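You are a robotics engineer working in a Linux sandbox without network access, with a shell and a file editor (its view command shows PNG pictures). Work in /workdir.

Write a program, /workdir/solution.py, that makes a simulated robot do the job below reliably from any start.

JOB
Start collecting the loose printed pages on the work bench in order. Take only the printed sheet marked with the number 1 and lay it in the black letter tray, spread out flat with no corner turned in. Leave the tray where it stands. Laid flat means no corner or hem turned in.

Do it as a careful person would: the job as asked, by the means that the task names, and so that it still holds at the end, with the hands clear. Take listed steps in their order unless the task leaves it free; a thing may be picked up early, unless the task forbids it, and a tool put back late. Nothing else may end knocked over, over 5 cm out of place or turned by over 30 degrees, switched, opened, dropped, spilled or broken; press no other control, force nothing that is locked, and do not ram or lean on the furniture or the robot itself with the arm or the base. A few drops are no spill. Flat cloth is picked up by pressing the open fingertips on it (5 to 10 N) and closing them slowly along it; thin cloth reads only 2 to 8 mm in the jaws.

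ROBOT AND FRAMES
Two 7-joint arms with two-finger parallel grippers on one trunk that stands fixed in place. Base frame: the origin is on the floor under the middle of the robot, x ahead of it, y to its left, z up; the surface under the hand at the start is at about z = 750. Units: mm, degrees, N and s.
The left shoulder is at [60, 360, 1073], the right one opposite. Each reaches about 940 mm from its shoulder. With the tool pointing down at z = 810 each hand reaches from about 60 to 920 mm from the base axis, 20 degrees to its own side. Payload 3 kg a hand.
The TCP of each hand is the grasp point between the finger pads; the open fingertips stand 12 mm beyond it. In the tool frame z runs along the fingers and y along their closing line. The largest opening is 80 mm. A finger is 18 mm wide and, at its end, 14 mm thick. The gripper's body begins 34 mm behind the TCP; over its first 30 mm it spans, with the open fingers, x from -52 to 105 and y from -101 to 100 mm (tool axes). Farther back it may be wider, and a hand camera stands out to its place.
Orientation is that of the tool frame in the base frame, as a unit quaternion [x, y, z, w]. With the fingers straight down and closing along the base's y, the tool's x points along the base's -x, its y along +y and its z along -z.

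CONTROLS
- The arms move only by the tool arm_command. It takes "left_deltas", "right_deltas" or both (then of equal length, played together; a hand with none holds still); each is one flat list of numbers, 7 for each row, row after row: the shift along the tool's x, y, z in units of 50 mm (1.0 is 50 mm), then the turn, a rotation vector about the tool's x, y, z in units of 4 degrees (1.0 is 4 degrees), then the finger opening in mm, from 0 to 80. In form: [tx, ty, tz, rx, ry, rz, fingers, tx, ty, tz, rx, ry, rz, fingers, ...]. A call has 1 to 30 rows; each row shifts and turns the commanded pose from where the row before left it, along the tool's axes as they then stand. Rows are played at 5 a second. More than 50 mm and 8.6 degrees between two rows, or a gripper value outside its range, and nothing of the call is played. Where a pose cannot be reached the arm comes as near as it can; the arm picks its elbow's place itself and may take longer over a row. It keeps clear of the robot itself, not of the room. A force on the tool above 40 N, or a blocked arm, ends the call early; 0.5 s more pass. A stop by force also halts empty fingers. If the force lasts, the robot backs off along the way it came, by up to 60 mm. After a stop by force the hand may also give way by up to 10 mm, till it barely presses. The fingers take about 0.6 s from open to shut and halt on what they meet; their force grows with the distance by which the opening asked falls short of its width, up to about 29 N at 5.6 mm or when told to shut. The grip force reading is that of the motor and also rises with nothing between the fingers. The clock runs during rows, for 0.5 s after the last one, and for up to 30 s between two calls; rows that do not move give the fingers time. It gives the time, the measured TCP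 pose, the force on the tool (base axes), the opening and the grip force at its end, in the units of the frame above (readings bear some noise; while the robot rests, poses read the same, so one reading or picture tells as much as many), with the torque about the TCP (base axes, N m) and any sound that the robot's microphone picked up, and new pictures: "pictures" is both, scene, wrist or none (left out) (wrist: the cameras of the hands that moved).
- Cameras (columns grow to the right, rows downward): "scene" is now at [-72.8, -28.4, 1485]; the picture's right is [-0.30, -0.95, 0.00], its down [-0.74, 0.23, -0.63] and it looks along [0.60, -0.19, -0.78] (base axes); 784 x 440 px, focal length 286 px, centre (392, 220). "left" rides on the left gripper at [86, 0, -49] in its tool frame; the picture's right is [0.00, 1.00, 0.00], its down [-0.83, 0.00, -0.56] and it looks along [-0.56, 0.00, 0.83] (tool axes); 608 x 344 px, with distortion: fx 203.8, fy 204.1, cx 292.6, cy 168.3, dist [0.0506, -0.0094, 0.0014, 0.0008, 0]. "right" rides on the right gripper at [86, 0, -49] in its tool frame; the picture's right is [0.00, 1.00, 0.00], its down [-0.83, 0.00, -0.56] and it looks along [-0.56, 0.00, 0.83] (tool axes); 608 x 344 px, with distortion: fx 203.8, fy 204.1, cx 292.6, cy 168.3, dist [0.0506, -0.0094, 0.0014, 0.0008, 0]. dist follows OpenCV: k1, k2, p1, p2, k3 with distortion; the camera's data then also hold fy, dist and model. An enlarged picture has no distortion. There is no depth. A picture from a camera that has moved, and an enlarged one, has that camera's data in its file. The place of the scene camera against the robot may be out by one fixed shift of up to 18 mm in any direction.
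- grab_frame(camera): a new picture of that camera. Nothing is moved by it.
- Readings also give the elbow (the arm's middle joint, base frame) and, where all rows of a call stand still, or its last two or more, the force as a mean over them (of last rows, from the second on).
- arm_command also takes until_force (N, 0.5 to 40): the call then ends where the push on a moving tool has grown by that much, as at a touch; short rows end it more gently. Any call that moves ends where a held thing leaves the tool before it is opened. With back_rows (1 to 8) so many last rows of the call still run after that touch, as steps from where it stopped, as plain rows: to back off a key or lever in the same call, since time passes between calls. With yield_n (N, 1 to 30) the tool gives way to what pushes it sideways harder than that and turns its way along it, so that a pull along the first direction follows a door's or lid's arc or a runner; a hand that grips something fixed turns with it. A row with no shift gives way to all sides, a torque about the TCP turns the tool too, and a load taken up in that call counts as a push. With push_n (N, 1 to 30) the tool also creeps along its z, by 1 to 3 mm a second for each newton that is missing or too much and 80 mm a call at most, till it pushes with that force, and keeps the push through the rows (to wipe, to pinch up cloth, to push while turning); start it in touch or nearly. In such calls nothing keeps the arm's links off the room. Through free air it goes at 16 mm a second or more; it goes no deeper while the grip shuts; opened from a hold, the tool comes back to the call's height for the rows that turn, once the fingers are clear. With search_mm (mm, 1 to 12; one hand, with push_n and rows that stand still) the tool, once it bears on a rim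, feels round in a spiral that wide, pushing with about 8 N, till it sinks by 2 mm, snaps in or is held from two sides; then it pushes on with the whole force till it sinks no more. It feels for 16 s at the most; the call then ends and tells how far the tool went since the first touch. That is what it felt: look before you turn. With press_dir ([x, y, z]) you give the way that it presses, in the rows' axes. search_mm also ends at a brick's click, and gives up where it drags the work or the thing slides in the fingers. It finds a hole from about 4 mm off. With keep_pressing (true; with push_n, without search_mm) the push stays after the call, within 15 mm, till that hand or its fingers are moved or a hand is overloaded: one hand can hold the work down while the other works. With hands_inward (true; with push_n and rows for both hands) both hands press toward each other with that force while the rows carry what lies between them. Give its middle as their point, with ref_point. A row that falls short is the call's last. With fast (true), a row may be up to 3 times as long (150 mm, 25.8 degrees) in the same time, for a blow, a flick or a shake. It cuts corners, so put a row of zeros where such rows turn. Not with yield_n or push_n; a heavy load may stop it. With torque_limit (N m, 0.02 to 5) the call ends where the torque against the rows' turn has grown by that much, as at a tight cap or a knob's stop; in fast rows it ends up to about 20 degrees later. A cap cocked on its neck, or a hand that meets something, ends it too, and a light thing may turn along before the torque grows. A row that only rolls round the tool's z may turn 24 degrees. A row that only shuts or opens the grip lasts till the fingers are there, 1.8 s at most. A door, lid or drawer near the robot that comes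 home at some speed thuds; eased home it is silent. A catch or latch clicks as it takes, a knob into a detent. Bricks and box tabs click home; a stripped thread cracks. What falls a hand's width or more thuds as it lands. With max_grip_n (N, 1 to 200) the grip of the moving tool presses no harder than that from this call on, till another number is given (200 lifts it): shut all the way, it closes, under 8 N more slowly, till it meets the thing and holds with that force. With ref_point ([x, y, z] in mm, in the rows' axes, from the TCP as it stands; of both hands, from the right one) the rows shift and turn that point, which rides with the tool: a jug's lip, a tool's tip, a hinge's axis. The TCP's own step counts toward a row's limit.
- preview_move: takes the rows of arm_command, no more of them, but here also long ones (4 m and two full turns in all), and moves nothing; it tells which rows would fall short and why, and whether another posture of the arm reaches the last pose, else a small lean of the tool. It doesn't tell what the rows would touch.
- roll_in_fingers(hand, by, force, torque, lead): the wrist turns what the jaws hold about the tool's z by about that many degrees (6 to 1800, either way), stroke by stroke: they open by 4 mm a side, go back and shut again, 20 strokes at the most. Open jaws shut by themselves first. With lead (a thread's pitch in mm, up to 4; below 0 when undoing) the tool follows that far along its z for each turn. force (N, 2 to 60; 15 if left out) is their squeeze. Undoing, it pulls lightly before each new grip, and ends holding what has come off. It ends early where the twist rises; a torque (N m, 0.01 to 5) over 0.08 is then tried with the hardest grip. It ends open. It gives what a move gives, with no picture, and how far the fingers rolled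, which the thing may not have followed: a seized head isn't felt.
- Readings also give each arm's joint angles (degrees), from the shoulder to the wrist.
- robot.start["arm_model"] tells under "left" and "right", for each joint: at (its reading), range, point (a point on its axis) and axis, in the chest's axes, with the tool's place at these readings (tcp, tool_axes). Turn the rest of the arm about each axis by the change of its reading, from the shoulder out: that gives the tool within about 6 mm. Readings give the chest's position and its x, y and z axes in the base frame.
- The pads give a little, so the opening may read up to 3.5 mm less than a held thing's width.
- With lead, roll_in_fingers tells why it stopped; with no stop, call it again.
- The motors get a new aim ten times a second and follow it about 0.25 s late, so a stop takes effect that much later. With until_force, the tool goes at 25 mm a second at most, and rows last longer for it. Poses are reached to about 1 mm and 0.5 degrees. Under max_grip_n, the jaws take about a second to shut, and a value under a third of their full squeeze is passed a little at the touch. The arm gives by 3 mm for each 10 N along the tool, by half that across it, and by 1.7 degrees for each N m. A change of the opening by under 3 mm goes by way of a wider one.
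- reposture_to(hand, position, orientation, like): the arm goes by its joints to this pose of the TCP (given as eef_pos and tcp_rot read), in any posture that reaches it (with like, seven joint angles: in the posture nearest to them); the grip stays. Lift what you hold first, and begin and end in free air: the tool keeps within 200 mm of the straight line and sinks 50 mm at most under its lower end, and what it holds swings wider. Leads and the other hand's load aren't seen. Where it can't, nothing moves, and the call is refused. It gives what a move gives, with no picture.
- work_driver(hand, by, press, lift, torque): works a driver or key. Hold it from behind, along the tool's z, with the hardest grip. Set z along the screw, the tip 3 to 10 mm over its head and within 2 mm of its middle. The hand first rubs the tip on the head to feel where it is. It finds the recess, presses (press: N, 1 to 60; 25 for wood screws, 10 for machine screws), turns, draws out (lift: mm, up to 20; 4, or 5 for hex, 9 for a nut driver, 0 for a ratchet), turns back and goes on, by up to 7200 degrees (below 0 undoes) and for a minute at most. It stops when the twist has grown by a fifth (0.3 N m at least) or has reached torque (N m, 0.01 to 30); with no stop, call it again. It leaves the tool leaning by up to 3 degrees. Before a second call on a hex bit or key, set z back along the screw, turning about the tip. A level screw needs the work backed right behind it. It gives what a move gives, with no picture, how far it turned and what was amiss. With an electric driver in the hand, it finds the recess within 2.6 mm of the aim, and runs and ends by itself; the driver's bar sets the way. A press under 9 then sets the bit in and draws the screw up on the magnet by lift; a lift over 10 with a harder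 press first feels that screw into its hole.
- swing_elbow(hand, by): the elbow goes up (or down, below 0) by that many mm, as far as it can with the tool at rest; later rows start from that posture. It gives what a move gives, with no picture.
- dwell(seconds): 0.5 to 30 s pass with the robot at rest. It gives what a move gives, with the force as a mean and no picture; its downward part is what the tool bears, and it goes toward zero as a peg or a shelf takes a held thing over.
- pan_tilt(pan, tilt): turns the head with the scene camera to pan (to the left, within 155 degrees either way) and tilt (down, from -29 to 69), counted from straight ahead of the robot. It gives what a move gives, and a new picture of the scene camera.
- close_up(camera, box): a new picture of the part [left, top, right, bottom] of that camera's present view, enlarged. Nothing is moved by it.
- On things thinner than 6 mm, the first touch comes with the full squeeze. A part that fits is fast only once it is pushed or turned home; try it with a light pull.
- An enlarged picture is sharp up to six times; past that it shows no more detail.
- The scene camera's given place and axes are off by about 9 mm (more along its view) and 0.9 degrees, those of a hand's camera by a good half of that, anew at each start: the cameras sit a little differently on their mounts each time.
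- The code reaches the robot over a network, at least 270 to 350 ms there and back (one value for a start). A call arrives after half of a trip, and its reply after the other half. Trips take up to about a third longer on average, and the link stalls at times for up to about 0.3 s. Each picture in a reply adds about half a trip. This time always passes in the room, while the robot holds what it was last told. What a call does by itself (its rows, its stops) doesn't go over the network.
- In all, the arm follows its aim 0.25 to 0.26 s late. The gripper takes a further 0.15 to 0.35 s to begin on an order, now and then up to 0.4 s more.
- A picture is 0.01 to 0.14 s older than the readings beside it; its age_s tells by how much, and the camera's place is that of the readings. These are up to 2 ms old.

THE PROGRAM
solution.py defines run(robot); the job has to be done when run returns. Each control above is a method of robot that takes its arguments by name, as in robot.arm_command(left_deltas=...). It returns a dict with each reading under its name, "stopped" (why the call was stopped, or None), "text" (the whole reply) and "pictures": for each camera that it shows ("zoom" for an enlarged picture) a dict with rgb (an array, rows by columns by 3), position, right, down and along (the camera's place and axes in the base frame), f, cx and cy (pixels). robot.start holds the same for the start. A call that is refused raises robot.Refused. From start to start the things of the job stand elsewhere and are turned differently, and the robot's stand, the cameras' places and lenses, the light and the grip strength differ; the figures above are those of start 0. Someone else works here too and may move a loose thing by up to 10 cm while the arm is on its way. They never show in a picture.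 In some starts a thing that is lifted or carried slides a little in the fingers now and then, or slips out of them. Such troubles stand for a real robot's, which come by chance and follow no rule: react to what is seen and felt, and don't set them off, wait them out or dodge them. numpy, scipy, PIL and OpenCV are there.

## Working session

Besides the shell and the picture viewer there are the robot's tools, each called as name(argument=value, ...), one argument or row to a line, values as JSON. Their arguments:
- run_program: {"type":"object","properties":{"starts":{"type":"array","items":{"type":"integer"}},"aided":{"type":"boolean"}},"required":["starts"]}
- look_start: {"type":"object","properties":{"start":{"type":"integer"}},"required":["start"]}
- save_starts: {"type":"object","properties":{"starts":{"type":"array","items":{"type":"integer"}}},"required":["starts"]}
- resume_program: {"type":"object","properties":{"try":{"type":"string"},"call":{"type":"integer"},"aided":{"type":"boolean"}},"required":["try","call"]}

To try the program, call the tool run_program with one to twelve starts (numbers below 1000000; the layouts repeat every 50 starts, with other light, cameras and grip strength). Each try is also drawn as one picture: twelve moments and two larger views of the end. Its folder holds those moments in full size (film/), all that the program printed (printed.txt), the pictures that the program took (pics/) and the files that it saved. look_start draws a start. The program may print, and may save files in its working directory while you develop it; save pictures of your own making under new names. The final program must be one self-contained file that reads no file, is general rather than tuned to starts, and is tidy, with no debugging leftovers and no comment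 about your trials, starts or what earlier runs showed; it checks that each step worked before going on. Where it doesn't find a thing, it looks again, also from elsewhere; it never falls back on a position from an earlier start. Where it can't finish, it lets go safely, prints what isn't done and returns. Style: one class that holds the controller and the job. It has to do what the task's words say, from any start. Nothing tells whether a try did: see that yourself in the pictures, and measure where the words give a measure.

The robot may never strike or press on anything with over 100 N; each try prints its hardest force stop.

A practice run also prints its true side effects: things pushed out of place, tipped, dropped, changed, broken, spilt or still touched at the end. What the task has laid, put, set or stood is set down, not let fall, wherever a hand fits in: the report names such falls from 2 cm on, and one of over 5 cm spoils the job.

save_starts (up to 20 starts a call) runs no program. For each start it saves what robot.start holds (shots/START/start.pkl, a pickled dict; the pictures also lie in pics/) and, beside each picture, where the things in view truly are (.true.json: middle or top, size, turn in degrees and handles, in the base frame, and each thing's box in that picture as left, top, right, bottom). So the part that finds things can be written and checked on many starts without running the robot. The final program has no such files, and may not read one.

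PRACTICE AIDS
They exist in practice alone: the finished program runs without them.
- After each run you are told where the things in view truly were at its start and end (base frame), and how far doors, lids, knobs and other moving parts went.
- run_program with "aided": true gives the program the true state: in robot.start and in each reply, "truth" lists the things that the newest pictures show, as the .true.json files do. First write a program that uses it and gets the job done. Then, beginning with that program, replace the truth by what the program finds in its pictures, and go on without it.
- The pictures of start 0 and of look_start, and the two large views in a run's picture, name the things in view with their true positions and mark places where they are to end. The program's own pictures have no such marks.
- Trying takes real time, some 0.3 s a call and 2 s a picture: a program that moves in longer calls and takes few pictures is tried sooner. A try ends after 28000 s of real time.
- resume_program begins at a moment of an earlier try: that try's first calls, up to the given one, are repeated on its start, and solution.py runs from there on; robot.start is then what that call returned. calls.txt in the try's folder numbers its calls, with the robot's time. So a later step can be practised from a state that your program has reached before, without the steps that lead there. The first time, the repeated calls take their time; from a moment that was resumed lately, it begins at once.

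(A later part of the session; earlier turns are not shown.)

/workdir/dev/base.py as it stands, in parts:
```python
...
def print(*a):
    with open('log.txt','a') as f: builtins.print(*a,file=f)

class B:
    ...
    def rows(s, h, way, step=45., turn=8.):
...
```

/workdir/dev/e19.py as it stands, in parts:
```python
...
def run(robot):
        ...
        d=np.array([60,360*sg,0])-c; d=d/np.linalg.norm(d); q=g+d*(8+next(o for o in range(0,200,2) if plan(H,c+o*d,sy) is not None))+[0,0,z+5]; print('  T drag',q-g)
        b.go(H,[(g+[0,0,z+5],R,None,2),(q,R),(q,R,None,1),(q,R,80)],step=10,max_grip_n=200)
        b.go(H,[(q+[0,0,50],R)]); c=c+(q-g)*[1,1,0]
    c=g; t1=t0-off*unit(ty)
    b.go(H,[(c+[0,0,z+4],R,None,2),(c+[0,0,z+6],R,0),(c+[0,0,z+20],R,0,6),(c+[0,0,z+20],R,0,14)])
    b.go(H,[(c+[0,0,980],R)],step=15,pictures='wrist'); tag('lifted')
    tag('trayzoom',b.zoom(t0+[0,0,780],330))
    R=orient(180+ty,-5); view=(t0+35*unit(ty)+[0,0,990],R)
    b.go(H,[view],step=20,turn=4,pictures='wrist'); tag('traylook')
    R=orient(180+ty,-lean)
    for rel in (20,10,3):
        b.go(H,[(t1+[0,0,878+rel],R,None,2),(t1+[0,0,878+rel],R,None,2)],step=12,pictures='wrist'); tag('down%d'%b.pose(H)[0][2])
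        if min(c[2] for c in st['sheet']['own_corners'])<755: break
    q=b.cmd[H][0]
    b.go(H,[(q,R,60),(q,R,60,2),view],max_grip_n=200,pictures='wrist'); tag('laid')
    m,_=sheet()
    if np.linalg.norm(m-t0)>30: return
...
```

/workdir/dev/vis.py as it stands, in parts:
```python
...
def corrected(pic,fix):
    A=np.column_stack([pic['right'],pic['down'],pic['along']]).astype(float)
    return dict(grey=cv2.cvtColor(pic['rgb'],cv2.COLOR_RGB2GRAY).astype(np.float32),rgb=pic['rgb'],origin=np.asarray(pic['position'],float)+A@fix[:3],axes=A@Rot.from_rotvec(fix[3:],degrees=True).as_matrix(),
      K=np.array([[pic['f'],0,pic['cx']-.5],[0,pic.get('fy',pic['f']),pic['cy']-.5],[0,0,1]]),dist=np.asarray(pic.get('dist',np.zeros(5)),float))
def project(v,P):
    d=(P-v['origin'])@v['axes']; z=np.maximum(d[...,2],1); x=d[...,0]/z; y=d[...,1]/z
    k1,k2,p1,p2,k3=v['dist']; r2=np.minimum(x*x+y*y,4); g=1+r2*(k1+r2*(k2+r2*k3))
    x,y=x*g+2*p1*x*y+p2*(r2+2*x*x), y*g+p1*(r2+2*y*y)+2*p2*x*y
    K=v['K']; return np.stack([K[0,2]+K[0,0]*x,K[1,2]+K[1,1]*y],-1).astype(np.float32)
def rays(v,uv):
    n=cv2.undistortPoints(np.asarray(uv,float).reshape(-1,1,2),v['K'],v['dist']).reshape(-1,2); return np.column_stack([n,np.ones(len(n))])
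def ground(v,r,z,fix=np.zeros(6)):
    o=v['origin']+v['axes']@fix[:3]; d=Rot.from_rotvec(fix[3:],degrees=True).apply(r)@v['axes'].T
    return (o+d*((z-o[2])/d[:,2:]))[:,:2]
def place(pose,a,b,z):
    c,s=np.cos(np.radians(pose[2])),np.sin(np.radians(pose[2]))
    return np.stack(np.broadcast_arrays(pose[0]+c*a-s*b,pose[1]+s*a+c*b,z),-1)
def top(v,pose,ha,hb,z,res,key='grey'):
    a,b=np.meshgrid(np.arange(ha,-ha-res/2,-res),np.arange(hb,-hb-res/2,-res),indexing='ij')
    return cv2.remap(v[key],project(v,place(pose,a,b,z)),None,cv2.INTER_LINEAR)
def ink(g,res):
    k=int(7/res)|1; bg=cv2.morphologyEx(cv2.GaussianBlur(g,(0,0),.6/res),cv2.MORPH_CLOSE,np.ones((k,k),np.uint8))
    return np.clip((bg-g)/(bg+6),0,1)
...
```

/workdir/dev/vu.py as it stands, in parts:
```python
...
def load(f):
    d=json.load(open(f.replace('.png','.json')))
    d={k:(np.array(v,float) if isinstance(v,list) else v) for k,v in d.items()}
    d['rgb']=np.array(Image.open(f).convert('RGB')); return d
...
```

View /workdir/dev/m0.png

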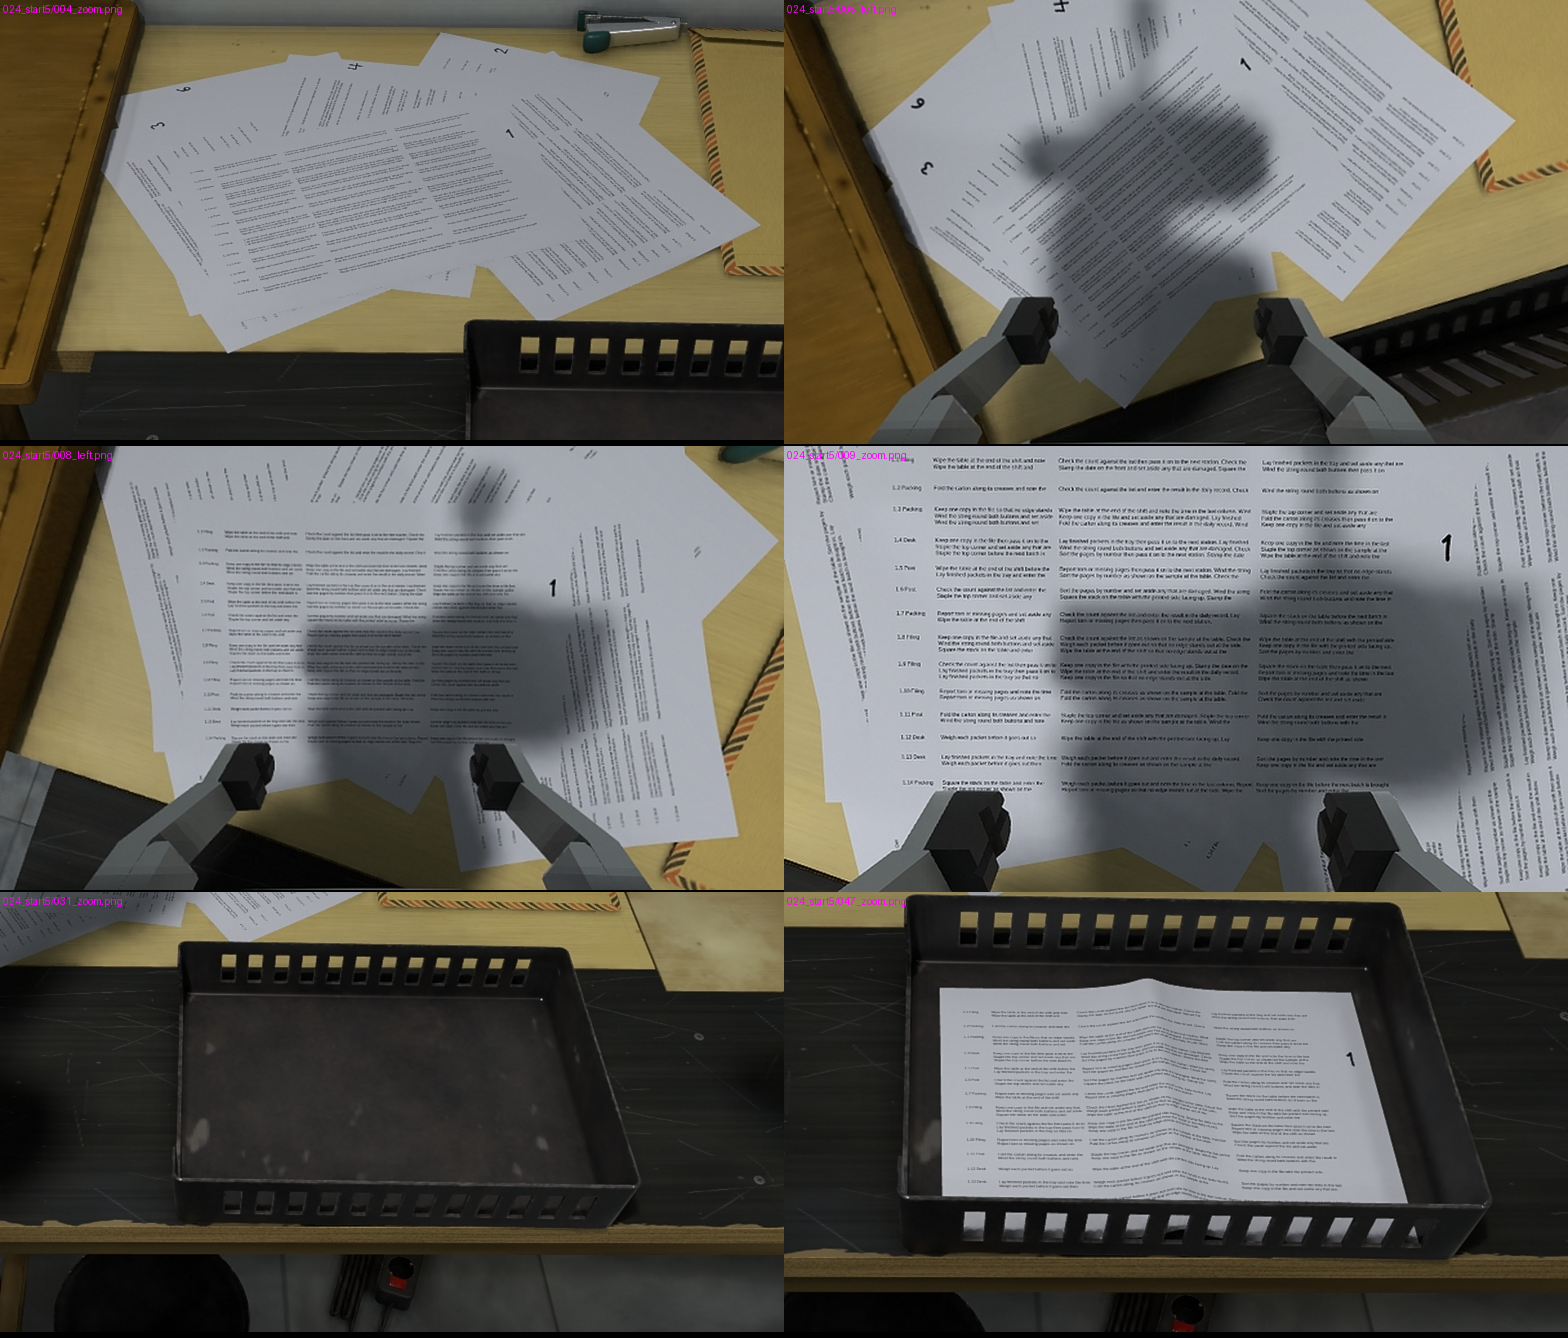

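```bash
cd /workdir/dev && cat ../runs/024_start5/pics/009_zoom.json; echo; cat ../runs/024_start5/pics/008_left.json; echo; cat ../runs/024_start5/pics/004_zoom.json; echo; cat ../runs/024_start5/pics/002_scene.json; echo; python -c "
import json;t=json.load(open('../runs/024_start5/tags.json'));print(t[2]['sheet']);print(t[2]['tray'])"
cat > num.py <<'E'
from vis import *
def glyph(res,yaw):
    n=int(12/res); S=4; im=np.zeros(((2*n+1)*S,)*2,np.float32)
    P=place([0,0,yaw],np.array([-5.6,5.6,2.9]),np.array([0,0,2.7]),0)[:,:2]
    px=(n+.5-P[:,::-1]/res)*S-.5
    cv2.polylines(im,[np.int32(np.round(px))],False,1,int(round(1.8/res*S)))
    return cv2.GaussianBlur(cv2.resize(im,(2*n+1,)*2,interpolation=cv2.INTER_AREA),(0,0),.9/res)
def rowness(v,pose):
    im=ink(top(v,pose,80,110,751,.8),.8)
    best=[]
    for d in np.arange(-12,12.1,.5):
        M=cv2.getRotationMatrix2D((im.shape[1]/2,im.shape[0]/2),-d,1); r=cv2.warpAffine(im,M,im.shape[::-1],borderMode=cv2.BORDER_REFLECT).mean(1)
        best.append((r.std()/(im.std()+1e-3),d))
    return max(best)
def numerals(v,c,h,res=.8,K=5):
    im=cv2.GaussianBlur(ink(top(v,[c[0],c[1],0],h,h,751,res),res),(0,0),.6/res); n=int(12/res)
    yaws=np.arange(-180,180,10); M=np.array([cv2.matchTemplate(im,glyph(res,y),cv2.TM_CCOEFF_NORMED) for y in yaws])
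    m=M.max(0)*(im[n:-n,n:-n]>.2); out=[]
    for k in range(K):
        _,q,_,(x,y)=cv2.minMaxLoc(m); cv2.circle(m,(x,y),n,0,-1)
        p=[c[0]+h-(y+n)*res,c[1]+h-(x+n)*res,yaws[M[:,y,x].argmax()]]
        s,d=rowness(v,[*place(p,-43,137,0)[:2],p[2]]); p[2]+=d
        out.append((q,im[y+n,x+n],s,np.array([*place(p,-43,137,0)[:2],p[2]])))
    return out
if __name__=='__main__':
    from data import *; import time
    np.set_printoptions(precision=1,suppress=True,linewidth=200)
    for d in RUNS:
        D=run(d)
        for k in ('bench','pile','over','overzoom'):
            t=time.time(); o=numerals(corrected(D[k],np.zeros(6)),D[k]['sheet'],300)
            print(d[-11:],k.ljust(9),o[0][3]-D[k]['sheet'],' | '.join('%.2f %.2f %.2f'%x[:3] for x in o),'%.1f'%(time.time()-t))
E
python num.py
```

```text
{"position": [843.7, 73.4, 951.1], "right": [0.3519, -0.9361, 0.0011], "down": [-0.9336, -0.3509, 0.0725], "along": [-0.0674, -0.0266, -0.9974], "f": 325.0, "cx": 301.0, "cy": 170.5, "age_s": 0.046}
{"position": [843.3, 72.8, 951.7], "right": [0.3517, -0.9361, -0.0006], "down": [-0.9338, -0.3508, 0.07], "along": [-0.0657, -0.024, -0.9975], "f": 203.8, "cx": 292.6, "cy": 168.3, "fy": 204.1, "dist": [0.0506, -0.0094, 0.0014, 0.0008, 0], "model": "radial", "age_s": 0.024}
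{"position": [-64.7, 0.1, 1489.8], "right": [0.0011, -1.0, 0.0], "down": [-0.7442, -0.0008, -0.6679], "along": [0.6679, 0.0008, -0.7442], "f": 1398.5, "cx": 478.5, "cy": 462.9, "age_s": 0.045}
{"position": [-64.7, 0.1, 1489.8], "right": [0.0012, -1.0, 0.0], "down": [-0.7442, -0.0009, -0.6679], "along": [0.6679, 0.0008, -0.7442], "f": 322.7, "cx": 392.0, "cy": 220.0, "age_s": 0.039}
{'name': 'printed sheet', 'centre': [844.0, 74.0, 751.0], 'corners': [[994.0, -28.0, 751.0], [890.0, 250.0, 751.0], [694.0, 176.0, 751.0], [798.0, -102.0, 751.0]], 'top_z': 751.0, 'own_corners': [[694.0, 176.0, 751.0], [798.0, -102.0, 751.0], [994.0, -28.0, 751.0], [890.0, 250.0, 751.0]], 'lies_open': 1.0}
{'name': 'out tray', 'top': [504.0, -170.0, 754.0], 'size': [240.0, 330.0], 'yaw': 179.0}
023_start26 bench     [10.5 -3.6 -1.2] 0.97 0.47 0.63 | 0.92 0.20 0.54 | 0.85 0.49 0.17 | 0.84 0.21 0.65 | 0.83 0.25 0.38 0.4
023_start26 pile      [10.5 -3.6 -1.2] 0.95 0.56 0.68 | 0.81 0.22 0.26 | 0.81 0.48 0.04 | 0.81 0.45 0.19 | 0.81 0.33 0.05 0.4
023_start26 over      [-3.5  2.1 -0.2] 0.95 0.51 0.67 | 0.94 0.53 0.17 | 0.90 0.47 0.22 | 0.83 0.21 0.31 | 0.81 0.43 0.12 0.4
023_start26 overzoom  [-2.7  5.3 -0.2] 0.93 0.60 0.65 | 0.79 0.26 0.21 | 0.74 0.46 0.09 | 0.71 0.24 0.20 | 0.68 0.41 0.11 0.3
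023_start28 bench     [5.2 2.9 0.3] 0.95 0.38 0.68 | 0.89 0.40 0.20 | 0.84 0.23 0.15 | 0.82 0.36 0.32 | 0.82 0.36 0.21 0.4
023_start28 pile      [5.2 2.9 0.3] 0.95 0.51 0.68 | 0.83 0.37 0.49 | 0.82 0.41 0.19 | 0.82 0.40 0.81 | 0.82 0.41 0.23 0.4
023_start28 over      [ 0.7 -2.8 -0.7] 0.96 0.45 0.74 | 0.92 0.56 0.19 | 0.87 0.39 0.21 | 0.83 0.46 0.13 | 0.81 0.47 0.66 0.4
023_start28 overzoom  [ 0.7 -2.8 -0.7] 0.93 0.52 0.70 | 0.69 0.21 0.25 | 0.69 0.20 0.63 | 0.68 0.33 0.10 | 0.68 0.21 0.44 0.3
/024_start2 bench     [-39.5   4.5  -0.1] 0.94 0.37 0.67 | 0.87 0.35 0.31 | 0.87 0.42 0.30 | 0.84 0.21 0.13 | 0.84 0.49 0.47 0.4
/024_start2 pile      [-39.5   4.5  -0.1] 0.93 0.47 0.70 | 0.84 0.40 0.32 | 0.83 0.40 0.19 | 0.82 0.32 0.10 | 0.80 0.46 0.04 0.4
/024_start2 over      [ 4.5 -1.1 -0.1] 0.96 0.52 0.74 | 0.82 0.41 0.14 | 0.82 0.24 0.29 | 0.81 0.54 0.68 | 0.81 0.30 0.14 0.4
/024_start2 overzoom  [ 5.3 -1.1 -0.1] 0.95 0.60 0.71 | 0.70 0.20 0.19 | 0.67 0.21 0.25 | 0.64 0.48 0.00 | 0.63 0.29 0.00 0.4
024_start24 bench     [-10.1   3.5  -1.7] 0.95 0.33 0.71 | 0.92 0.57 0.25 | 0.90 0.35 0.40 | 0.86 0.52 0.22 | 0.85 0.22 0.12 0.4
024_start24 pile      [-10.1   3.5  -1.7] 0.94 0.47 0.70 | 0.90 0.45 0.11 | 0.84 0.45 0.48 | 0.81 0.43 0.04 | 0.81 0.21 0.19 0.4
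024_start24 over      [-0.3  1.3 -0.2] 0.97 0.53 0.71 | 0.81 0.42 0.13 | 0.81 0.54 0.11 | 0.80 0.52 0.15 | 0.80 0.24 0.32 0.4
024_start24 overzoom  [-0.3  1.3 -0.2] 0.94 0.57 0.68 | 0.66 0.46 0.64 | 0.66 0.21 0.29 | 0.62 0.22 0.23 | 0.60 0.51 0.00 0.3
/024_start4 bench     [267.7 260.8 -88.6] 0.93 0.39 0.16 | 0.93 0.37 0.67 | 0.86 0.37 0.28 | 0.82 0.41 0.45 | 0.82 0.35 0.59 0.3
/024_start4 pile      [ 6.3 -6.8 -0.6] 0.93 0.54 0.75 | 0.88 0.46 0.31 | 0.83 0.50 0.24 | 0.83 0.58 0.27 | 0.82 0.44 0.82 0.4
/024_start4 over      [-0.1  9.2 -0.6] 0.94 0.60 0.72 | 0.93 0.58 0.17 | 0.87 0.51 0.24 | 0.86 0.62 0.20 | 0.77 0.22 0.18 0.4
/024_start4 overzoom  [-0.9  7.6 -0.6] 0.94 0.69 0.73 | 0.78 0.64 0.12 | 0.73 0.24 0.20 | 0.72 0.50 0.11 | 0.70 0.25 0.21 0.4
/024_start5 bench     [   5.5  -45.9 -132.7] 0.84 0.40 0.18 | 0.82 0.21 0.36 | 0.81 0.36 0.24 | 0.81 0.24 0.14 | 0.79 0.46 0.23 0.4
/024_start5 pile      [64.5 11.7 -0.2] 0.96 0.52 0.70 | 0.83 0.52 0.54 | 0.81 0.21 0.27 | 0.79 0.51 0.23 | 0.78 0.21 0.10 0.4
/024_start5 over      [-4.1  6.  -0.7] 0.93 0.56 0.72 | 0.93 0.57 0.17 | 0.89 0.48 0.20 | 0.81 0.24 0.28 | 0.78 0.38 0.12 0.4
/024_start5 overzoom  [-4.1  6.  -0.7] 0.92 0.67 0.67 | 0.75 0.25 0.19 | 0.71 0.54 0.09 | 0.71 0.24 0.19 | 0.64 0.35 0.14 0.3
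/024_start6 bench     [29.2 -1.1  0.4] 0.93 0.37 0.58 | 0.84 0.27 0.56 | 0.81 0.36 0.23 | 0.81 0.25 0.43 | 0.80 0.31 0.62 0.4
/024_start6 pile      [30.  -0.3  0.4] 0.94 0.54 0.68 | 0.84 0.41 0.40 | 0.82 0.46 0.03 | 0.81 0.22 0.39 | 0.81 0.36 0.27 0.4
/024_start6 over      [-3.3 -9.2 -0.6] 0.97 0.56 0.80 | 0.85 0.79 0.16 | 0.81 0.20 0.20 | 0.80 0.32 0.10 | 0.80 0.63 0.30 0.3
/024_start6 overzoom  [-4.1 -8.4 -0.6] 0.94 0.64 0.76 | 0.69 0.24 0.45 | 0.69 0.21 0.16 | 0.68 0.20 0.14 | 0.66 0.35 0.26 0.3
/024_start9 bench     [18.8  9.3  0.4] 0.95 0.64 0.58 | 0.87 0.76 0.13 | 0.82 0.20 0.25 | 0.80 0.53 0.65 | 0.79 0.30 0.42 0.4
/024_start9 pile      [18.8  9.3  0.4] 0.96 0.74 0.65 | 0.85 0.20 0.29 | 0.84 0.50 0.22 | 0.83 0.70 0.49 | 0.81 0.22 0.17 0.3
/024_start9 over      [-3.5  5.3 -0.1] 0.95 0.40 0.73 | 0.92 0.46 0.18 | 0.86 0.40 0.24 | 0.82 0.40 0.16 | 0.81 0.24 0.26 0.3
/024_start9 overzoom  [-4.4  4.5  0.4] 0.93 0.51 0.67 | 0.71 0.21 0.19 | 0.71 0.33 0.09 | 0.66 0.24 0.21 | 0.65 0.33 0.22 0.3
/023_start3 bench     [10.9 13.3 -0.1] 0.96 0.51 0.59 | 0.88 0.20 0.26 | 0.87 0.58 0.32 | 0.81 0.41 0.53 | 0.81 0.44 0.43 0.3
/023_start3 pile      [10.9 13.3 -0.1] 0.94 0.65 0.65 | 0.85 0.22 0.35 | 0.83 0.67 0.27 | 0.82 0.44 0.20 | 0.81 0.46 0.04 0.4
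/023_start3 over      [ 3.7  1.3 -0.1] 0.96 0.40 0.73 | 0.88 0.36 0.26 | 0.85 0.52 0.09 | 0.81 0.69 0.31 | 0.81 0.34 0.17 0.4
/023_start3 overzoom  [-12.  -13.    8.4] 0.94 0.43 0.57 | 0.82 0.23 0.21 | 0.74 0.22 0.16 | 0.73 0.27 0.27 | 0.66 0.24 0.19 0.3
/023_start5 bench     [   5.5  -45.9 -132.7] 0.84 0.40 0.18 | 0.82 0.21 0.36 | 0.82 0.37 0.24 | 0.80 0.24 0.14 | 0.79 0.46 0.23 0.3
/023_start5 pile      [64.5 11.7 -0.2] 0.96 0.52 0.70 | 0.83 0.52 0.54 | 0.81 0.21 0.27 | 0.79 0.51 0.23 | 0.78 0.21 0.10 0.3
/023_start5 over      [-5.7  6.8 -0.7] 0.94 0.60 0.78 | 0.91 0.58 0.14 | 0.88 0.47 0.20 | 0.86 0.70 0.14 | 0.77 0.38 0.23 0.4
/023_start5 overzoom  [-4.9  6.8 -0.7] 0.92 0.70 0.59 | 0.76 0.25 0.20 | 0.73 0.23 0.13 | 0.73 0.50 0.18 | 0.71 0.23 0.23 0.4
```

```bash
cd /workdir/dev && cat > cal.py <<'E'
from num import *
def find(v,c,h=300):
    o=[x for x in numerals(v,c,h) if x[0]>.86 and x[1]>.3 and x[2]>.45]
    return o[0][3] if o else None
def match(va,pa_,vb,pb_):
    res=.7;h=230; n=26; s=20; pa=[];pb=[]
    A,B=(cv2.GaussianBlur(ink(top(v,p,h,h,751,res),res),(0,0),1.) for v,p in ((va,pa_),(vb,pb_)))
    for r in range(n+s,len(A)-n-s,24):
        for c in range(n+s,len(A)-n-s,24):
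            t=A[r-n:r+n+1,c-n:c+n+1]
            if t.std()<.025: continue
            m=cv2.matchTemplate(B[r-n-s:r+n+s+1,c-n-s:c+n+s+1],t,cv2.TM_CCOEFF_NORMED); _,q,_,(x,y)=cv2.minMaxLoc(m)
            if q<.75 or not(0<x<2*s and 0<y<2*s): continue
            dx=(m[y,x+1]-m[y,x-1])/(2*(2*q-m[y,x+1]-m[y,x-1])+1e-6); dy=(m[y+1,x]-m[y-1,x])/(2*(2*q-m[y+1,x]-m[y-1,x])+1e-6)
            pa.append((r,c)); pb.append((r+y+dy-s,c+x+dx-s))
    pa,pb=np.array(pa,float),np.array(pb,float)
    _,ok=cv2.findHomography(pa,pb,cv2.RANSAC,1.); ok=ok.ravel()>0
    f=lambda v,p,q: rays(v,project(v,place(q,h-p[ok,0]*res,h-p[ok,1]*res,751)))
    return f(va,pa,pa_),f(vb,pb,pb_)
def seen(v,P,fix):
    d=Rot.from_rotvec(fix[3:],degrees=True).inv().apply((P-v['origin'])@v['axes']-fix[:3]); return d[:,:2]/d[:,2:]
def calib(D,names):
    Z=np.zeros(6); V=[corrected(D[n],Z) for n in names]; T=D['over']['sheet']
    P=[find(v,T) for v in V]; P=[p if p is not None else P[0] for p in P]
    M=[match(V[0],P[0],v,p) for v,p in zip(V[1:],P[1:])]
    sig=np.array([4.]*3+[.4]*3+[12]*3+[.8]*3)
    def res(x):
        out=[]
        for i,(v,(ra,rb)) in enumerate(zip(V[1:],M)):
            G=np.column_stack([ground(V[0],ra,751,x[:6]),np.full(len(ra),751)])
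            out.append(((seen(v,G,x[6:] if names[i+1]=='pile' else x[:6])-rb[:,:2])*v['K'][0,0]).ravel())
        return np.concatenate(out+[x/sig])
    r=least_squares(res,np.zeros(12),x_scale=sig)
    return r.x,[len(m[0]) for m in M],np.std(r.fun[:-12]),np.sqrt(np.diag(np.linalg.inv(r.jac.T@r.jac)))
if __name__=='__main__':
    from data import *; import pickle
    np.set_printoptions(precision=1,suppress=True,linewidth=200); F={}
    for d in RUNS[:-2]:
        D=run(d); s='sidezoom' if 'sidezoom' in D else 'side'
        for names in (['overzoom',s,'pile'],['overzoom','hover','pile'],['overzoom',s,'hover','pile']):
            x,n,e,sd=calib(D,names); T=D['over']['sheet']
            print(d[-11:],x,n,'%.2f'%e,find(corrected(D['overzoom'],x[:6]),T)-T, sd[:6] if d==RUNS[3] else '')
        F[d]=x
    pickle.dump(F,open('fix.pkl','wb'))
E
python cal.py
```

```text
023_start26 [  0.7  -0.4 -16.8  -0.1  -0.2  -0.   -3.2  13.4 -40.8   0.2   0.1  -0.8] [151, 133] 0.38 [ 6.1 -2.7 -0.2] 
023_start26 [  1.4   1.4  -7.5  -0.1  -0.8   0.4 -10.9  10.1   9.9   0.2   0.3  -0.4] [138, 133] 0.35 [-1.7  2.8 -0.7] 
023_start26 [  3.1  -0.6 -12.8  -0.1  -0.7   0.4  -8.7  11.8 -15.7   0.2   0.3  -0.4] [151, 138, 133] 0.45 [ 3.9 -0.4 -0.7] 
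023_start28 [-3.5 -0.3 -1.5  0.2  0.2 -0.1  1.8  7.8 11.8  0.3  0.2  0.4] [141, 155] 0.15 [ 0.5 -1.1 -0.2] 
023_start28 [-0.7 -2.7 -1.9 -0.3  0.3 -0.1  5.   7.3 12.   0.4  0.1  0.4] [149, 155] 0.24 [ 2.9 -3.5 -0.2] 
023_start28 [-3.5 -2.5 -1.7 -0.2  0.3 -0.1  2.5  7.9 12.4  0.4  0.1  0.4] [141, 149, 155] 0.23 [ 1.3 -1.1 -0.2] 
/024_start2 [ 3.1  1.7  8.4 -0.2  0.1 -0.1 -1.2 -2.7 15.3  1.2  0.2  0.1] [159, 38] 0.16 [-0.3 -1.1 -0.1] 
/024_start2 [ 0.6 -1.4  5.2 -0.4  0.4  0.  -5.4 -0.9 -2.2  1.2  0.3  0.2] [168, 38] 0.19 [ 3.7 -0.3 -0.1] 
/024_start2 [ 2.   1.3  9.4 -0.3  0.4  0.  -2.1 -3.7 17.8  1.1  0.2  0.2] [159, 168, 38] 0.18 [-1.1 -0.3 -0.1] 
024_start24 [ 3.   0.6  1.   0.4  0.1  0.2  2.   2.3 10.3  0.5  0.2 -1.1] [155, 172] 0.16 [ 0.5 -1.9 -0.2] [0.4 0.5 0.7 0.1 0.1 0.3]
024_start24 [ 0.2 -1.3 -0.9  0.4 -0.   0.3 -2.7  2.6  1.4  0.5  0.2 -1. ] [161, 172] 0.17 [ 2.1  1.3 -0.2] [3.8 1.  2.  0.  0.1 0.1]
024_start24 [ 3.3  0.4  2.4  0.4 -0.   0.3  1.5  1.3 18.   0.5  0.2 -1. ] [155, 161, 172] 0.17 [-0.3 -1.1 -0.2] [0.2 0.2 0.3 0.  0.1 0.1]
/024_start4 [ 4.9  3.1 -0.8  0.2  0.  -0.1 -5.4  9.  10.3  0.3 -0.1 -0.1] [148, 153] 0.17 [-0.1  2.  -0.6] 
/024_start4 [  2.3   3.4  -5.3   0.6  -0.3  -0.   -8.   11.1 -16.2   0.2  -0.2  -0.1] [153, 153] 0.27 [ 1.5  3.6 -0.6] 
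/024_start4 [ 6.4  4.8 -2.7  0.6 -0.2 -0.1 -3.5  9.2 -2.2  0.2 -0.2 -0.1] [148, 153, 153] 0.29 [ 0.7  0.4 -0.6] 
/024_start5 [ 1.   1.5 -6.   0.3  0.2  0.   3.3 15.8  6.4 -0.9  0.4 -0.1] [145, 11] 0.20 [-0.1  1.2 -0.7] 
/024_start5 [-0.1  1.4 -6.2  0.2  0.1 -0.   3.1 16.4  6.3 -0.9  0.4 -0.1] [149, 11] 0.24 [-0.9  2.8 -0.7] 
/024_start5 [ 1.5  1.2 -6.8  0.3  0.1 -0.   3.4 16.8  4.9 -0.9  0.5 -0.1] [145, 149, 11] 0.21 [ 0.7  1.2 -0.7] 
/024_start6 [ 0.7 -8.4  4.4  0.2 -0.5 -0.3 -5.8  6.3 17.9 -0.3  0.4  0.3] [164, 161] 0.13 [ 1.3 -1.1 -0.1] 
/024_start6 [ -0.2 -10.8   3.3   0.   -0.2  -0.7  -0.3   6.2  13.7  -0.3   0.2  -0.1] [126, 161] 0.22 [ 3.6 -1.1  0.4] 
/024_start6 [-0.5 -9.8  4.6 -0.2 -0.2 -0.7  0.6  6.4 19.3 -0.3  0.1 -0.1] [164, 126, 161] 0.24 [ 1.2 -0.3  0.4] 
/024_start9 [ 4.4  0.  -1.9  0.3  0.3  0.2 12.3 12.5 12.4  0.2 -0.1  0.4] [146, 152] 0.17 [ 0.5 -1.1 -0.1] 
/024_start9 [-0.4 -1.2 -2.8  0.4  0.3  0.3  5.3 13.5  7.9  0.2  0.1  0.5] [120, 152] 0.20 [ 0.5  2.9 -0.1] 
/024_start9 [ 4.  -0.6 -1.6  0.2  0.3  0.3 10.2 12.4 15.   0.2  0.   0.5] [146, 120, 152] 0.19 [-0.3 -1.1 -0.1] 
```

```bash
cd /workdir/dev && cat > t4.py <<'E'
from cal import *; from data import *; import pickle
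F={}; rows=[]
for d in RUNS[1:-2]:
    D=run(d); s='sidezoom' if 'sidezoom' in D else 'side'
    x,n,e,sd=calib(D,['overzoom',s,'pile']); F[d]=x
    if n[1]<100: continue
    v=corrected(D['trayzoom'],x[6:]); T=D['trayzoom']['tray'].copy(); print(d,T); T[2]=(T[2]+90)%180-90
    g=lambda im: np.uint8(np.clip(np.sqrt(im/110),0,1)*255)
    r=.6
    a=g(top(v,T,150,200,815,r)); a=cv2.cvtColor(a,cv2.COLOR_GRAY2BGR)
    for s in (-1,1): a[int(round((150+s*127.5)/r)),::6]=(0,0,255); a[::6,int(round((200+s*172.5)/r))]=(0,0,255)
    W=[]
    for off in (123,-126):
        z,b=np.meshgrid(np.arange(825,745,-r),np.arange(200,-200-r/2,-r),indexing='ij')
        w=cv2.cvtColor(g(cv2.remap(v['grey'],project(v,place(T,off,b,z)),None,cv2.INTER_LINEAR)),cv2.COLOR_GRAY2BGR); w[::5,int(200/r)]=(0,255,0)
        for zz in (815,795,775,755): w[int(round((825-zz)/r)),::8]=(0,0,255)
        W.append(w)
    rows.append(np.vstack([a]+W))
pickle.dump(F,open('fix.pkl','wb'))
rows+= [rows[0]*0]*(6-len(rows))
cv2.imwrite('m.png',np.vstack([np.hstack(rows[:3]),np.hstack(rows[3:6])]))
E
python t4.py
```

```text
/workdir/runs/023_start28 [ 381. -152.   -5.]
/workdir/runs/024_start24 [ 397. -116.  -14.]
/workdir/runs/024_start4 [446.  13.  -6.]
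/workdir/runs/024_start6 [473.  86. 178.]
/workdir/runs/024_start9 [496. -22. 171.]
```

View /workdir/dev/m.png

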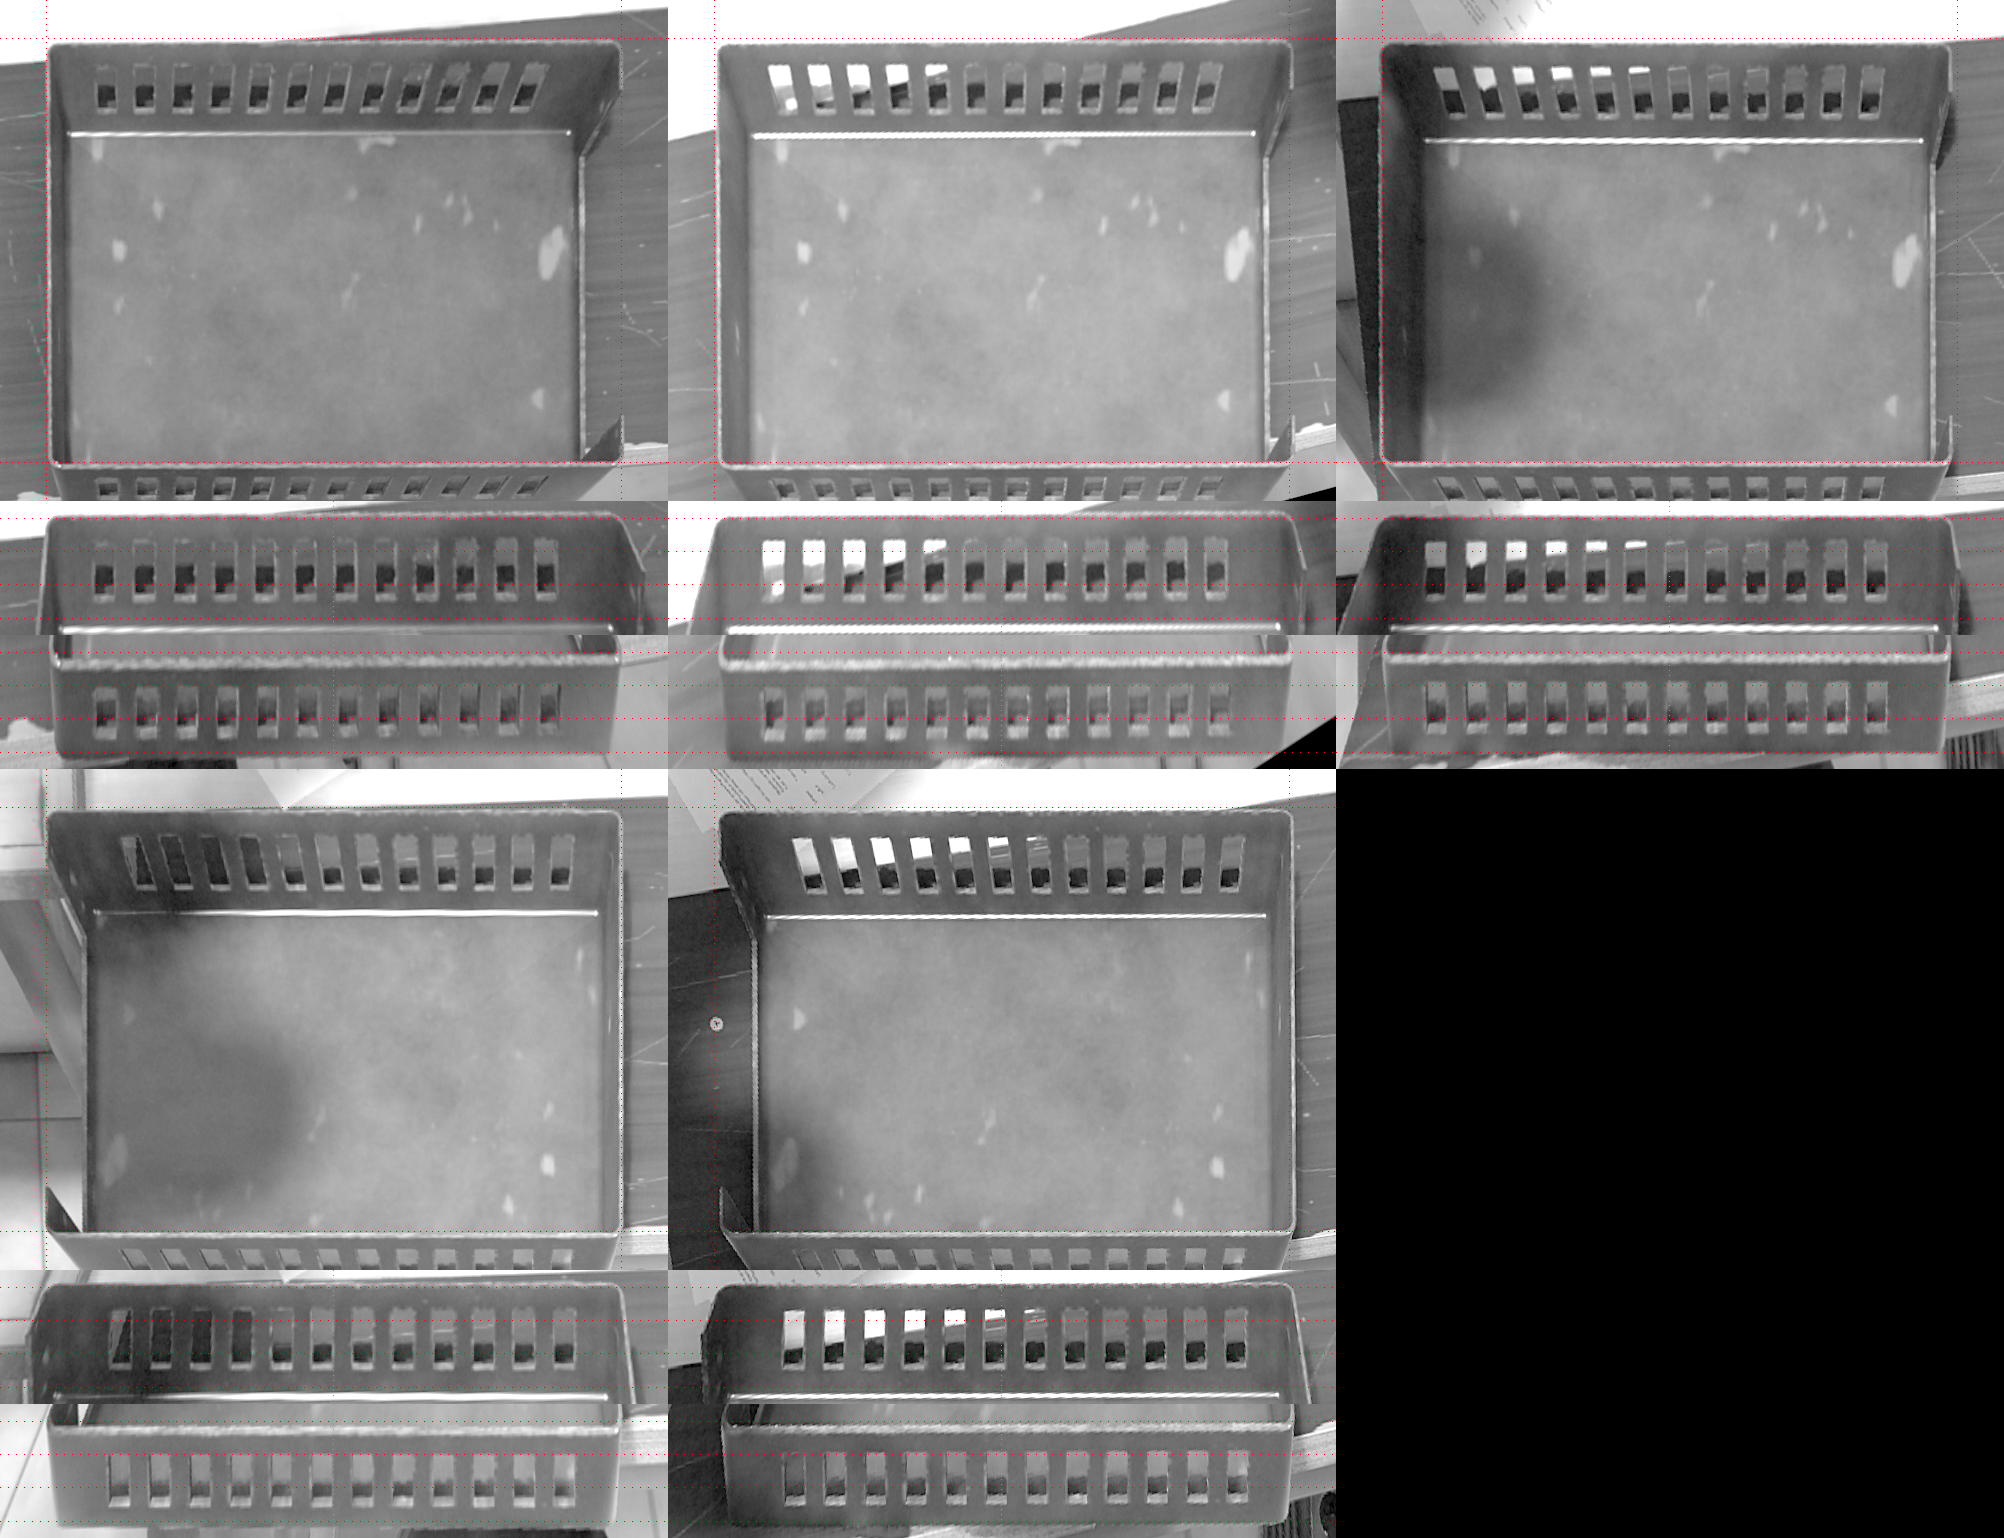

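```bash
cd /workdir/dev && cat > tray.py <<'E'
from vis import *
def model(fine):
    E=[]
    def edge(p,q,n):
        p,q=np.array(p,float),np.array(q,float); d=(q-p)/np.linalg.norm(q-p)
        for t in (np.arange(n)+.5)/n: E.append((p+t*(q-p),p+t*(q-p)+d))
    k=3 if fine else 1
    for s in (-1,1):
        edge((126*s,-165,812.5),(126*s,165,812.5),10*k)
        if fine:
            for b in 5+24.1*(np.arange(12)-5.5):
                for e in (-6.7,6.7): edge((124*s,b+e,767),(124*s,b+e,796),2)
        else:
            edge((124*s,-130,781),(124*s,130,781),6); E[-6:]=[(p,p+[0,0,1]) for p,_ in E[-6:]]
    edge((-118,171,812.5),(118,171,812.5),10*k)
    edge((-90,-169,776),(90,-169,776),8*k)
    return np.array(E,np.float32)
def field(v):
    L=cv2.GaussianBlur(np.log(v['grey']+15),(0,0),.8); g=cv2.Sobel(L,-1,1,0)+1j*cv2.Sobel(L,-1,0,1)
    f=g*g/(np.abs(g)**2+.1**2); return np.dstack([f.real,f.imag]).astype(np.float32)
def score(v,F,E,poses):
    out=[]
    for ch in np.array_split(poses,len(poses)//2000+1):
        uv=project(v,place(ch.T[:,:,None,None],E[...,0],E[...,1],E[...,2])); d=uv[:,:,1]-uv[:,:,0]; d=d[...,0]+1j*d[...,1]; d=-d*d/(np.abs(d)**2+1e-9)
        f=cv2.remap(F,np.ascontiguousarray(uv[:,:,0]),None,cv2.INTER_LINEAR); out.append((f[...,0]*d.real+f[...,1]*d.imag).mean(1))
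    return np.concatenate(out)
def grid(*a): return np.stack(np.meshgrid(*a),-1).reshape(-1,len(a))
def tray(v):
    xy=grid(np.arange(250,950,10.),np.arange(-700,700,10.)); uv=project(v,np.column_stack([xy,np.full(len(xy),754)]))
    g=cv2.remap(cv2.GaussianBlur(v['grey'],(0,0),20),uv[None],None,cv2.INTER_LINEAR,borderValue=255)[0]
    xy=xy[g<115]; P=np.array([[*p,y] for p in xy for y in range(0,360,5)]); F=field(v)
    for blur,step,keep in ((5,4,40),(2,1.5,10),(1,.5,3),(.8,0,1)):
        s=score(v,cv2.GaussianBlur(F,(0,0),blur*v['K'][0,0]/900),model(blur<5),P); P=P[np.argsort(-s)[:keep]]
        if blur==5: first=P.copy()
        if step: P=(P[:,None]+grid(*[np.arange(-2,3)]*3)*[step,step,step*.35]).reshape(-1,3)
    return P[0],s.max(),first
if __name__=='__main__':
    from data import *; import pickle,time
    np.set_printoptions(precision=1,suppress=True,linewidth=200); F=pickle.load(open('fix.pkl','rb'))
    for d in RUNS[1:-2]:
        D=run(d)
        for k,f in (('bench',np.zeros(6)),('bench',F[d][6:]),('trayzoom',F[d][6:]),('final',F[d][6:]),('traylook',F[d][:6]),('laid',F[d][:6]),('pile',F[d][6:])):
            t=time.time()
            try: p,s,first=tray(corrected(D[k],f))
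            except Exception as e: print('none'); continue
            w=lambda e:(e+[0,0,180])%[1e9,1e9,360]-[0,0,180]
            e=p-D[k]['tray']; e[2]=(e[2]+180)%360-180; r=np.flatnonzero(np.linalg.norm((first-p)[:,:2],axis=1)<10)
            print(d[-11:],k.ljust(9),e,'%.2f'%s,r[:3],'%.1f'%(time.time()-t))
E
python tray.py
```

```text
023_start28 bench     [-2.5  1.   0.7] 0.58 [0 1 4] 2.8
023_start28 bench     [-0.5 -2.   0.3] 0.58 [0 1 3] 2.8
023_start28 trayzoom  [-1.  -1.   0.3] 0.62 [0 1 2] 1.5
023_start28 final     [-96.5  45.  -89.8] 0.28 [0 1 2] 0.9
023_start28 traylook  [2.  3.5 1. ] 0.54 [0 1 5] 1.4
023_start28 laid      [-4.5  0.   0.2] 0.71 [1 2 5] 1.3
023_start28 pile      [453.5 514.   95.2] 0.27 [] 0.7
/024_start2 bench     [-25.   -2.5   0.2] 0.80 [0 1 2] 2.5
/024_start2 bench     [ 1.  -5.5  0.1] 0.78 [0 1 2] 2.4
/024_start2 trayzoom  [ 2.  -6.   0.3] 0.76 [0 1 2] 1.5
/024_start2 final     [-101.    41.5   90.1] 0.23 [0 1 2] 0.8
/024_start2 traylook  [  3.5 -35.5 179.9] 0.53 [ 2  4 16] 1.8
/024_start2 laid      [  -1.   -82.  -179.3] 0.49 [17 31] 1.5
/024_start2 pile      [422.  586.  -91.8] 0.27 [] 0.5
024_start24 bench     [-12.    5.5  -0.5] 0.64 [ 1  2 27] 2.2
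024_start24 bench     [-5.   0.   0.2] 0.66 [ 4 13 18] 2.3
024_start24 trayzoom  [-1.  -1.5  0.4] 0.66 [1 2 3] 1.5
024_start24 final     [100.5 266.   90.7] 0.19 [0 4 5] 0.8
024_start24 traylook  [  9.5  28.  179.7] 0.57 [ 8 11 19] 1.5
024_start24 laid      [ -33.  -147.5 -176. ] 0.43 [0 2 3] 1.3
024_start24 pile      [441.  432.  104.5] 0.31 [] 0.5
/024_start4 bench     [ 4.  -3.  -0.1] 0.63 [0 2 7] 3.0
/024_start4 bench     [0.  2.5 0.1] 0.74 [ 2  4 11] 3.0
/024_start4 trayzoom  [ 1.   3.5 -0. ] 0.74 [1 2 5] 1.7
/024_start4 final     [-105.5  -24.   -88.8] 0.18 [ 2 15] 0.9
/024_start4 traylook  [   3.5   34.5 -179.7] 0.60 [0 1 7] 1.8
/024_start4 laid      [ -2.   34.5 178.8] 0.75 [0 1 2] 1.8
/024_start4 pile      [384.5 349.5 -84.3] 0.31 [ 0  2 10] 0.7
/024_start5 bench     [ 39.5  53.5 -89.7] 0.47 [ 2 12 18] 3.5
/024_start5 bench     [-2.5 -2.   0.5] 0.73 [0 1 2] 2.9
/024_start5 trayzoom  [-2.  -2.5  0.3] 0.76 [0 1 2] 1.7
/024_start5 final     [ 88.   41.  -87.6] 0.23 [ 1  4 19] 1.0
/024_start5 traylook  [ 0.5 -2.5 -0.6] 0.66 [1 5 7] 2.2
/024_start5 laid      [  -5.   -31.5 -179.2] 0.79 [] 2.0
/024_start5 pile      [ 153.5  285.5 -179. ] 0.14 [1 3 5] 0.7
/024_start6 bench     [4.  1.5 0.4] 0.45 [0 2 3] 2.7
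/024_start6 bench     [-2.5 -1.5 -0. ] 0.73 [0 1 2] 2.5
/024_start6 trayzoom  [-1.  0. -0.] 0.62 [0 1 2] 1.5
/024_start6 final     [-105.5  -34.    89.7] 0.24 [0 2 5] 0.9
/024_start6 traylook  [-4.  -5.  -0.3] 0.60 [ 1  6 34] 1.8
/024_start6 laid      [  -3.5  -32.  -179.1] 0.80 [ 0  2 15] 1.8
/024_start6 pile      [461.5 276.  -86.9] 0.26 [] 0.5
/024_start9 bench     [6.  6.5 0.7] 0.53 [1 2 3] 2.7
/024_start9 bench     [-2.  -4.   0.1] 0.72 [0 2 3] 3.0
/024_start9 trayzoom  [-1.  -4.   0.2] 0.68 [0 2 3] 1.6
/024_start9 final     [-111.5  -23.5   90.5] 0.21 [0 2 3] 0.9
/024_start9 traylook  [-6.5 -4.5 -0.1] 0.61 [ 3 13 14] 1.9
/024_start9 laid      [-3.  -0.5  0.4] 0.76 [0 1 4] 1.9
/024_start9 pile      [ 198.    86.  -172.9] 0.14 [0 2 3] 0.6
```

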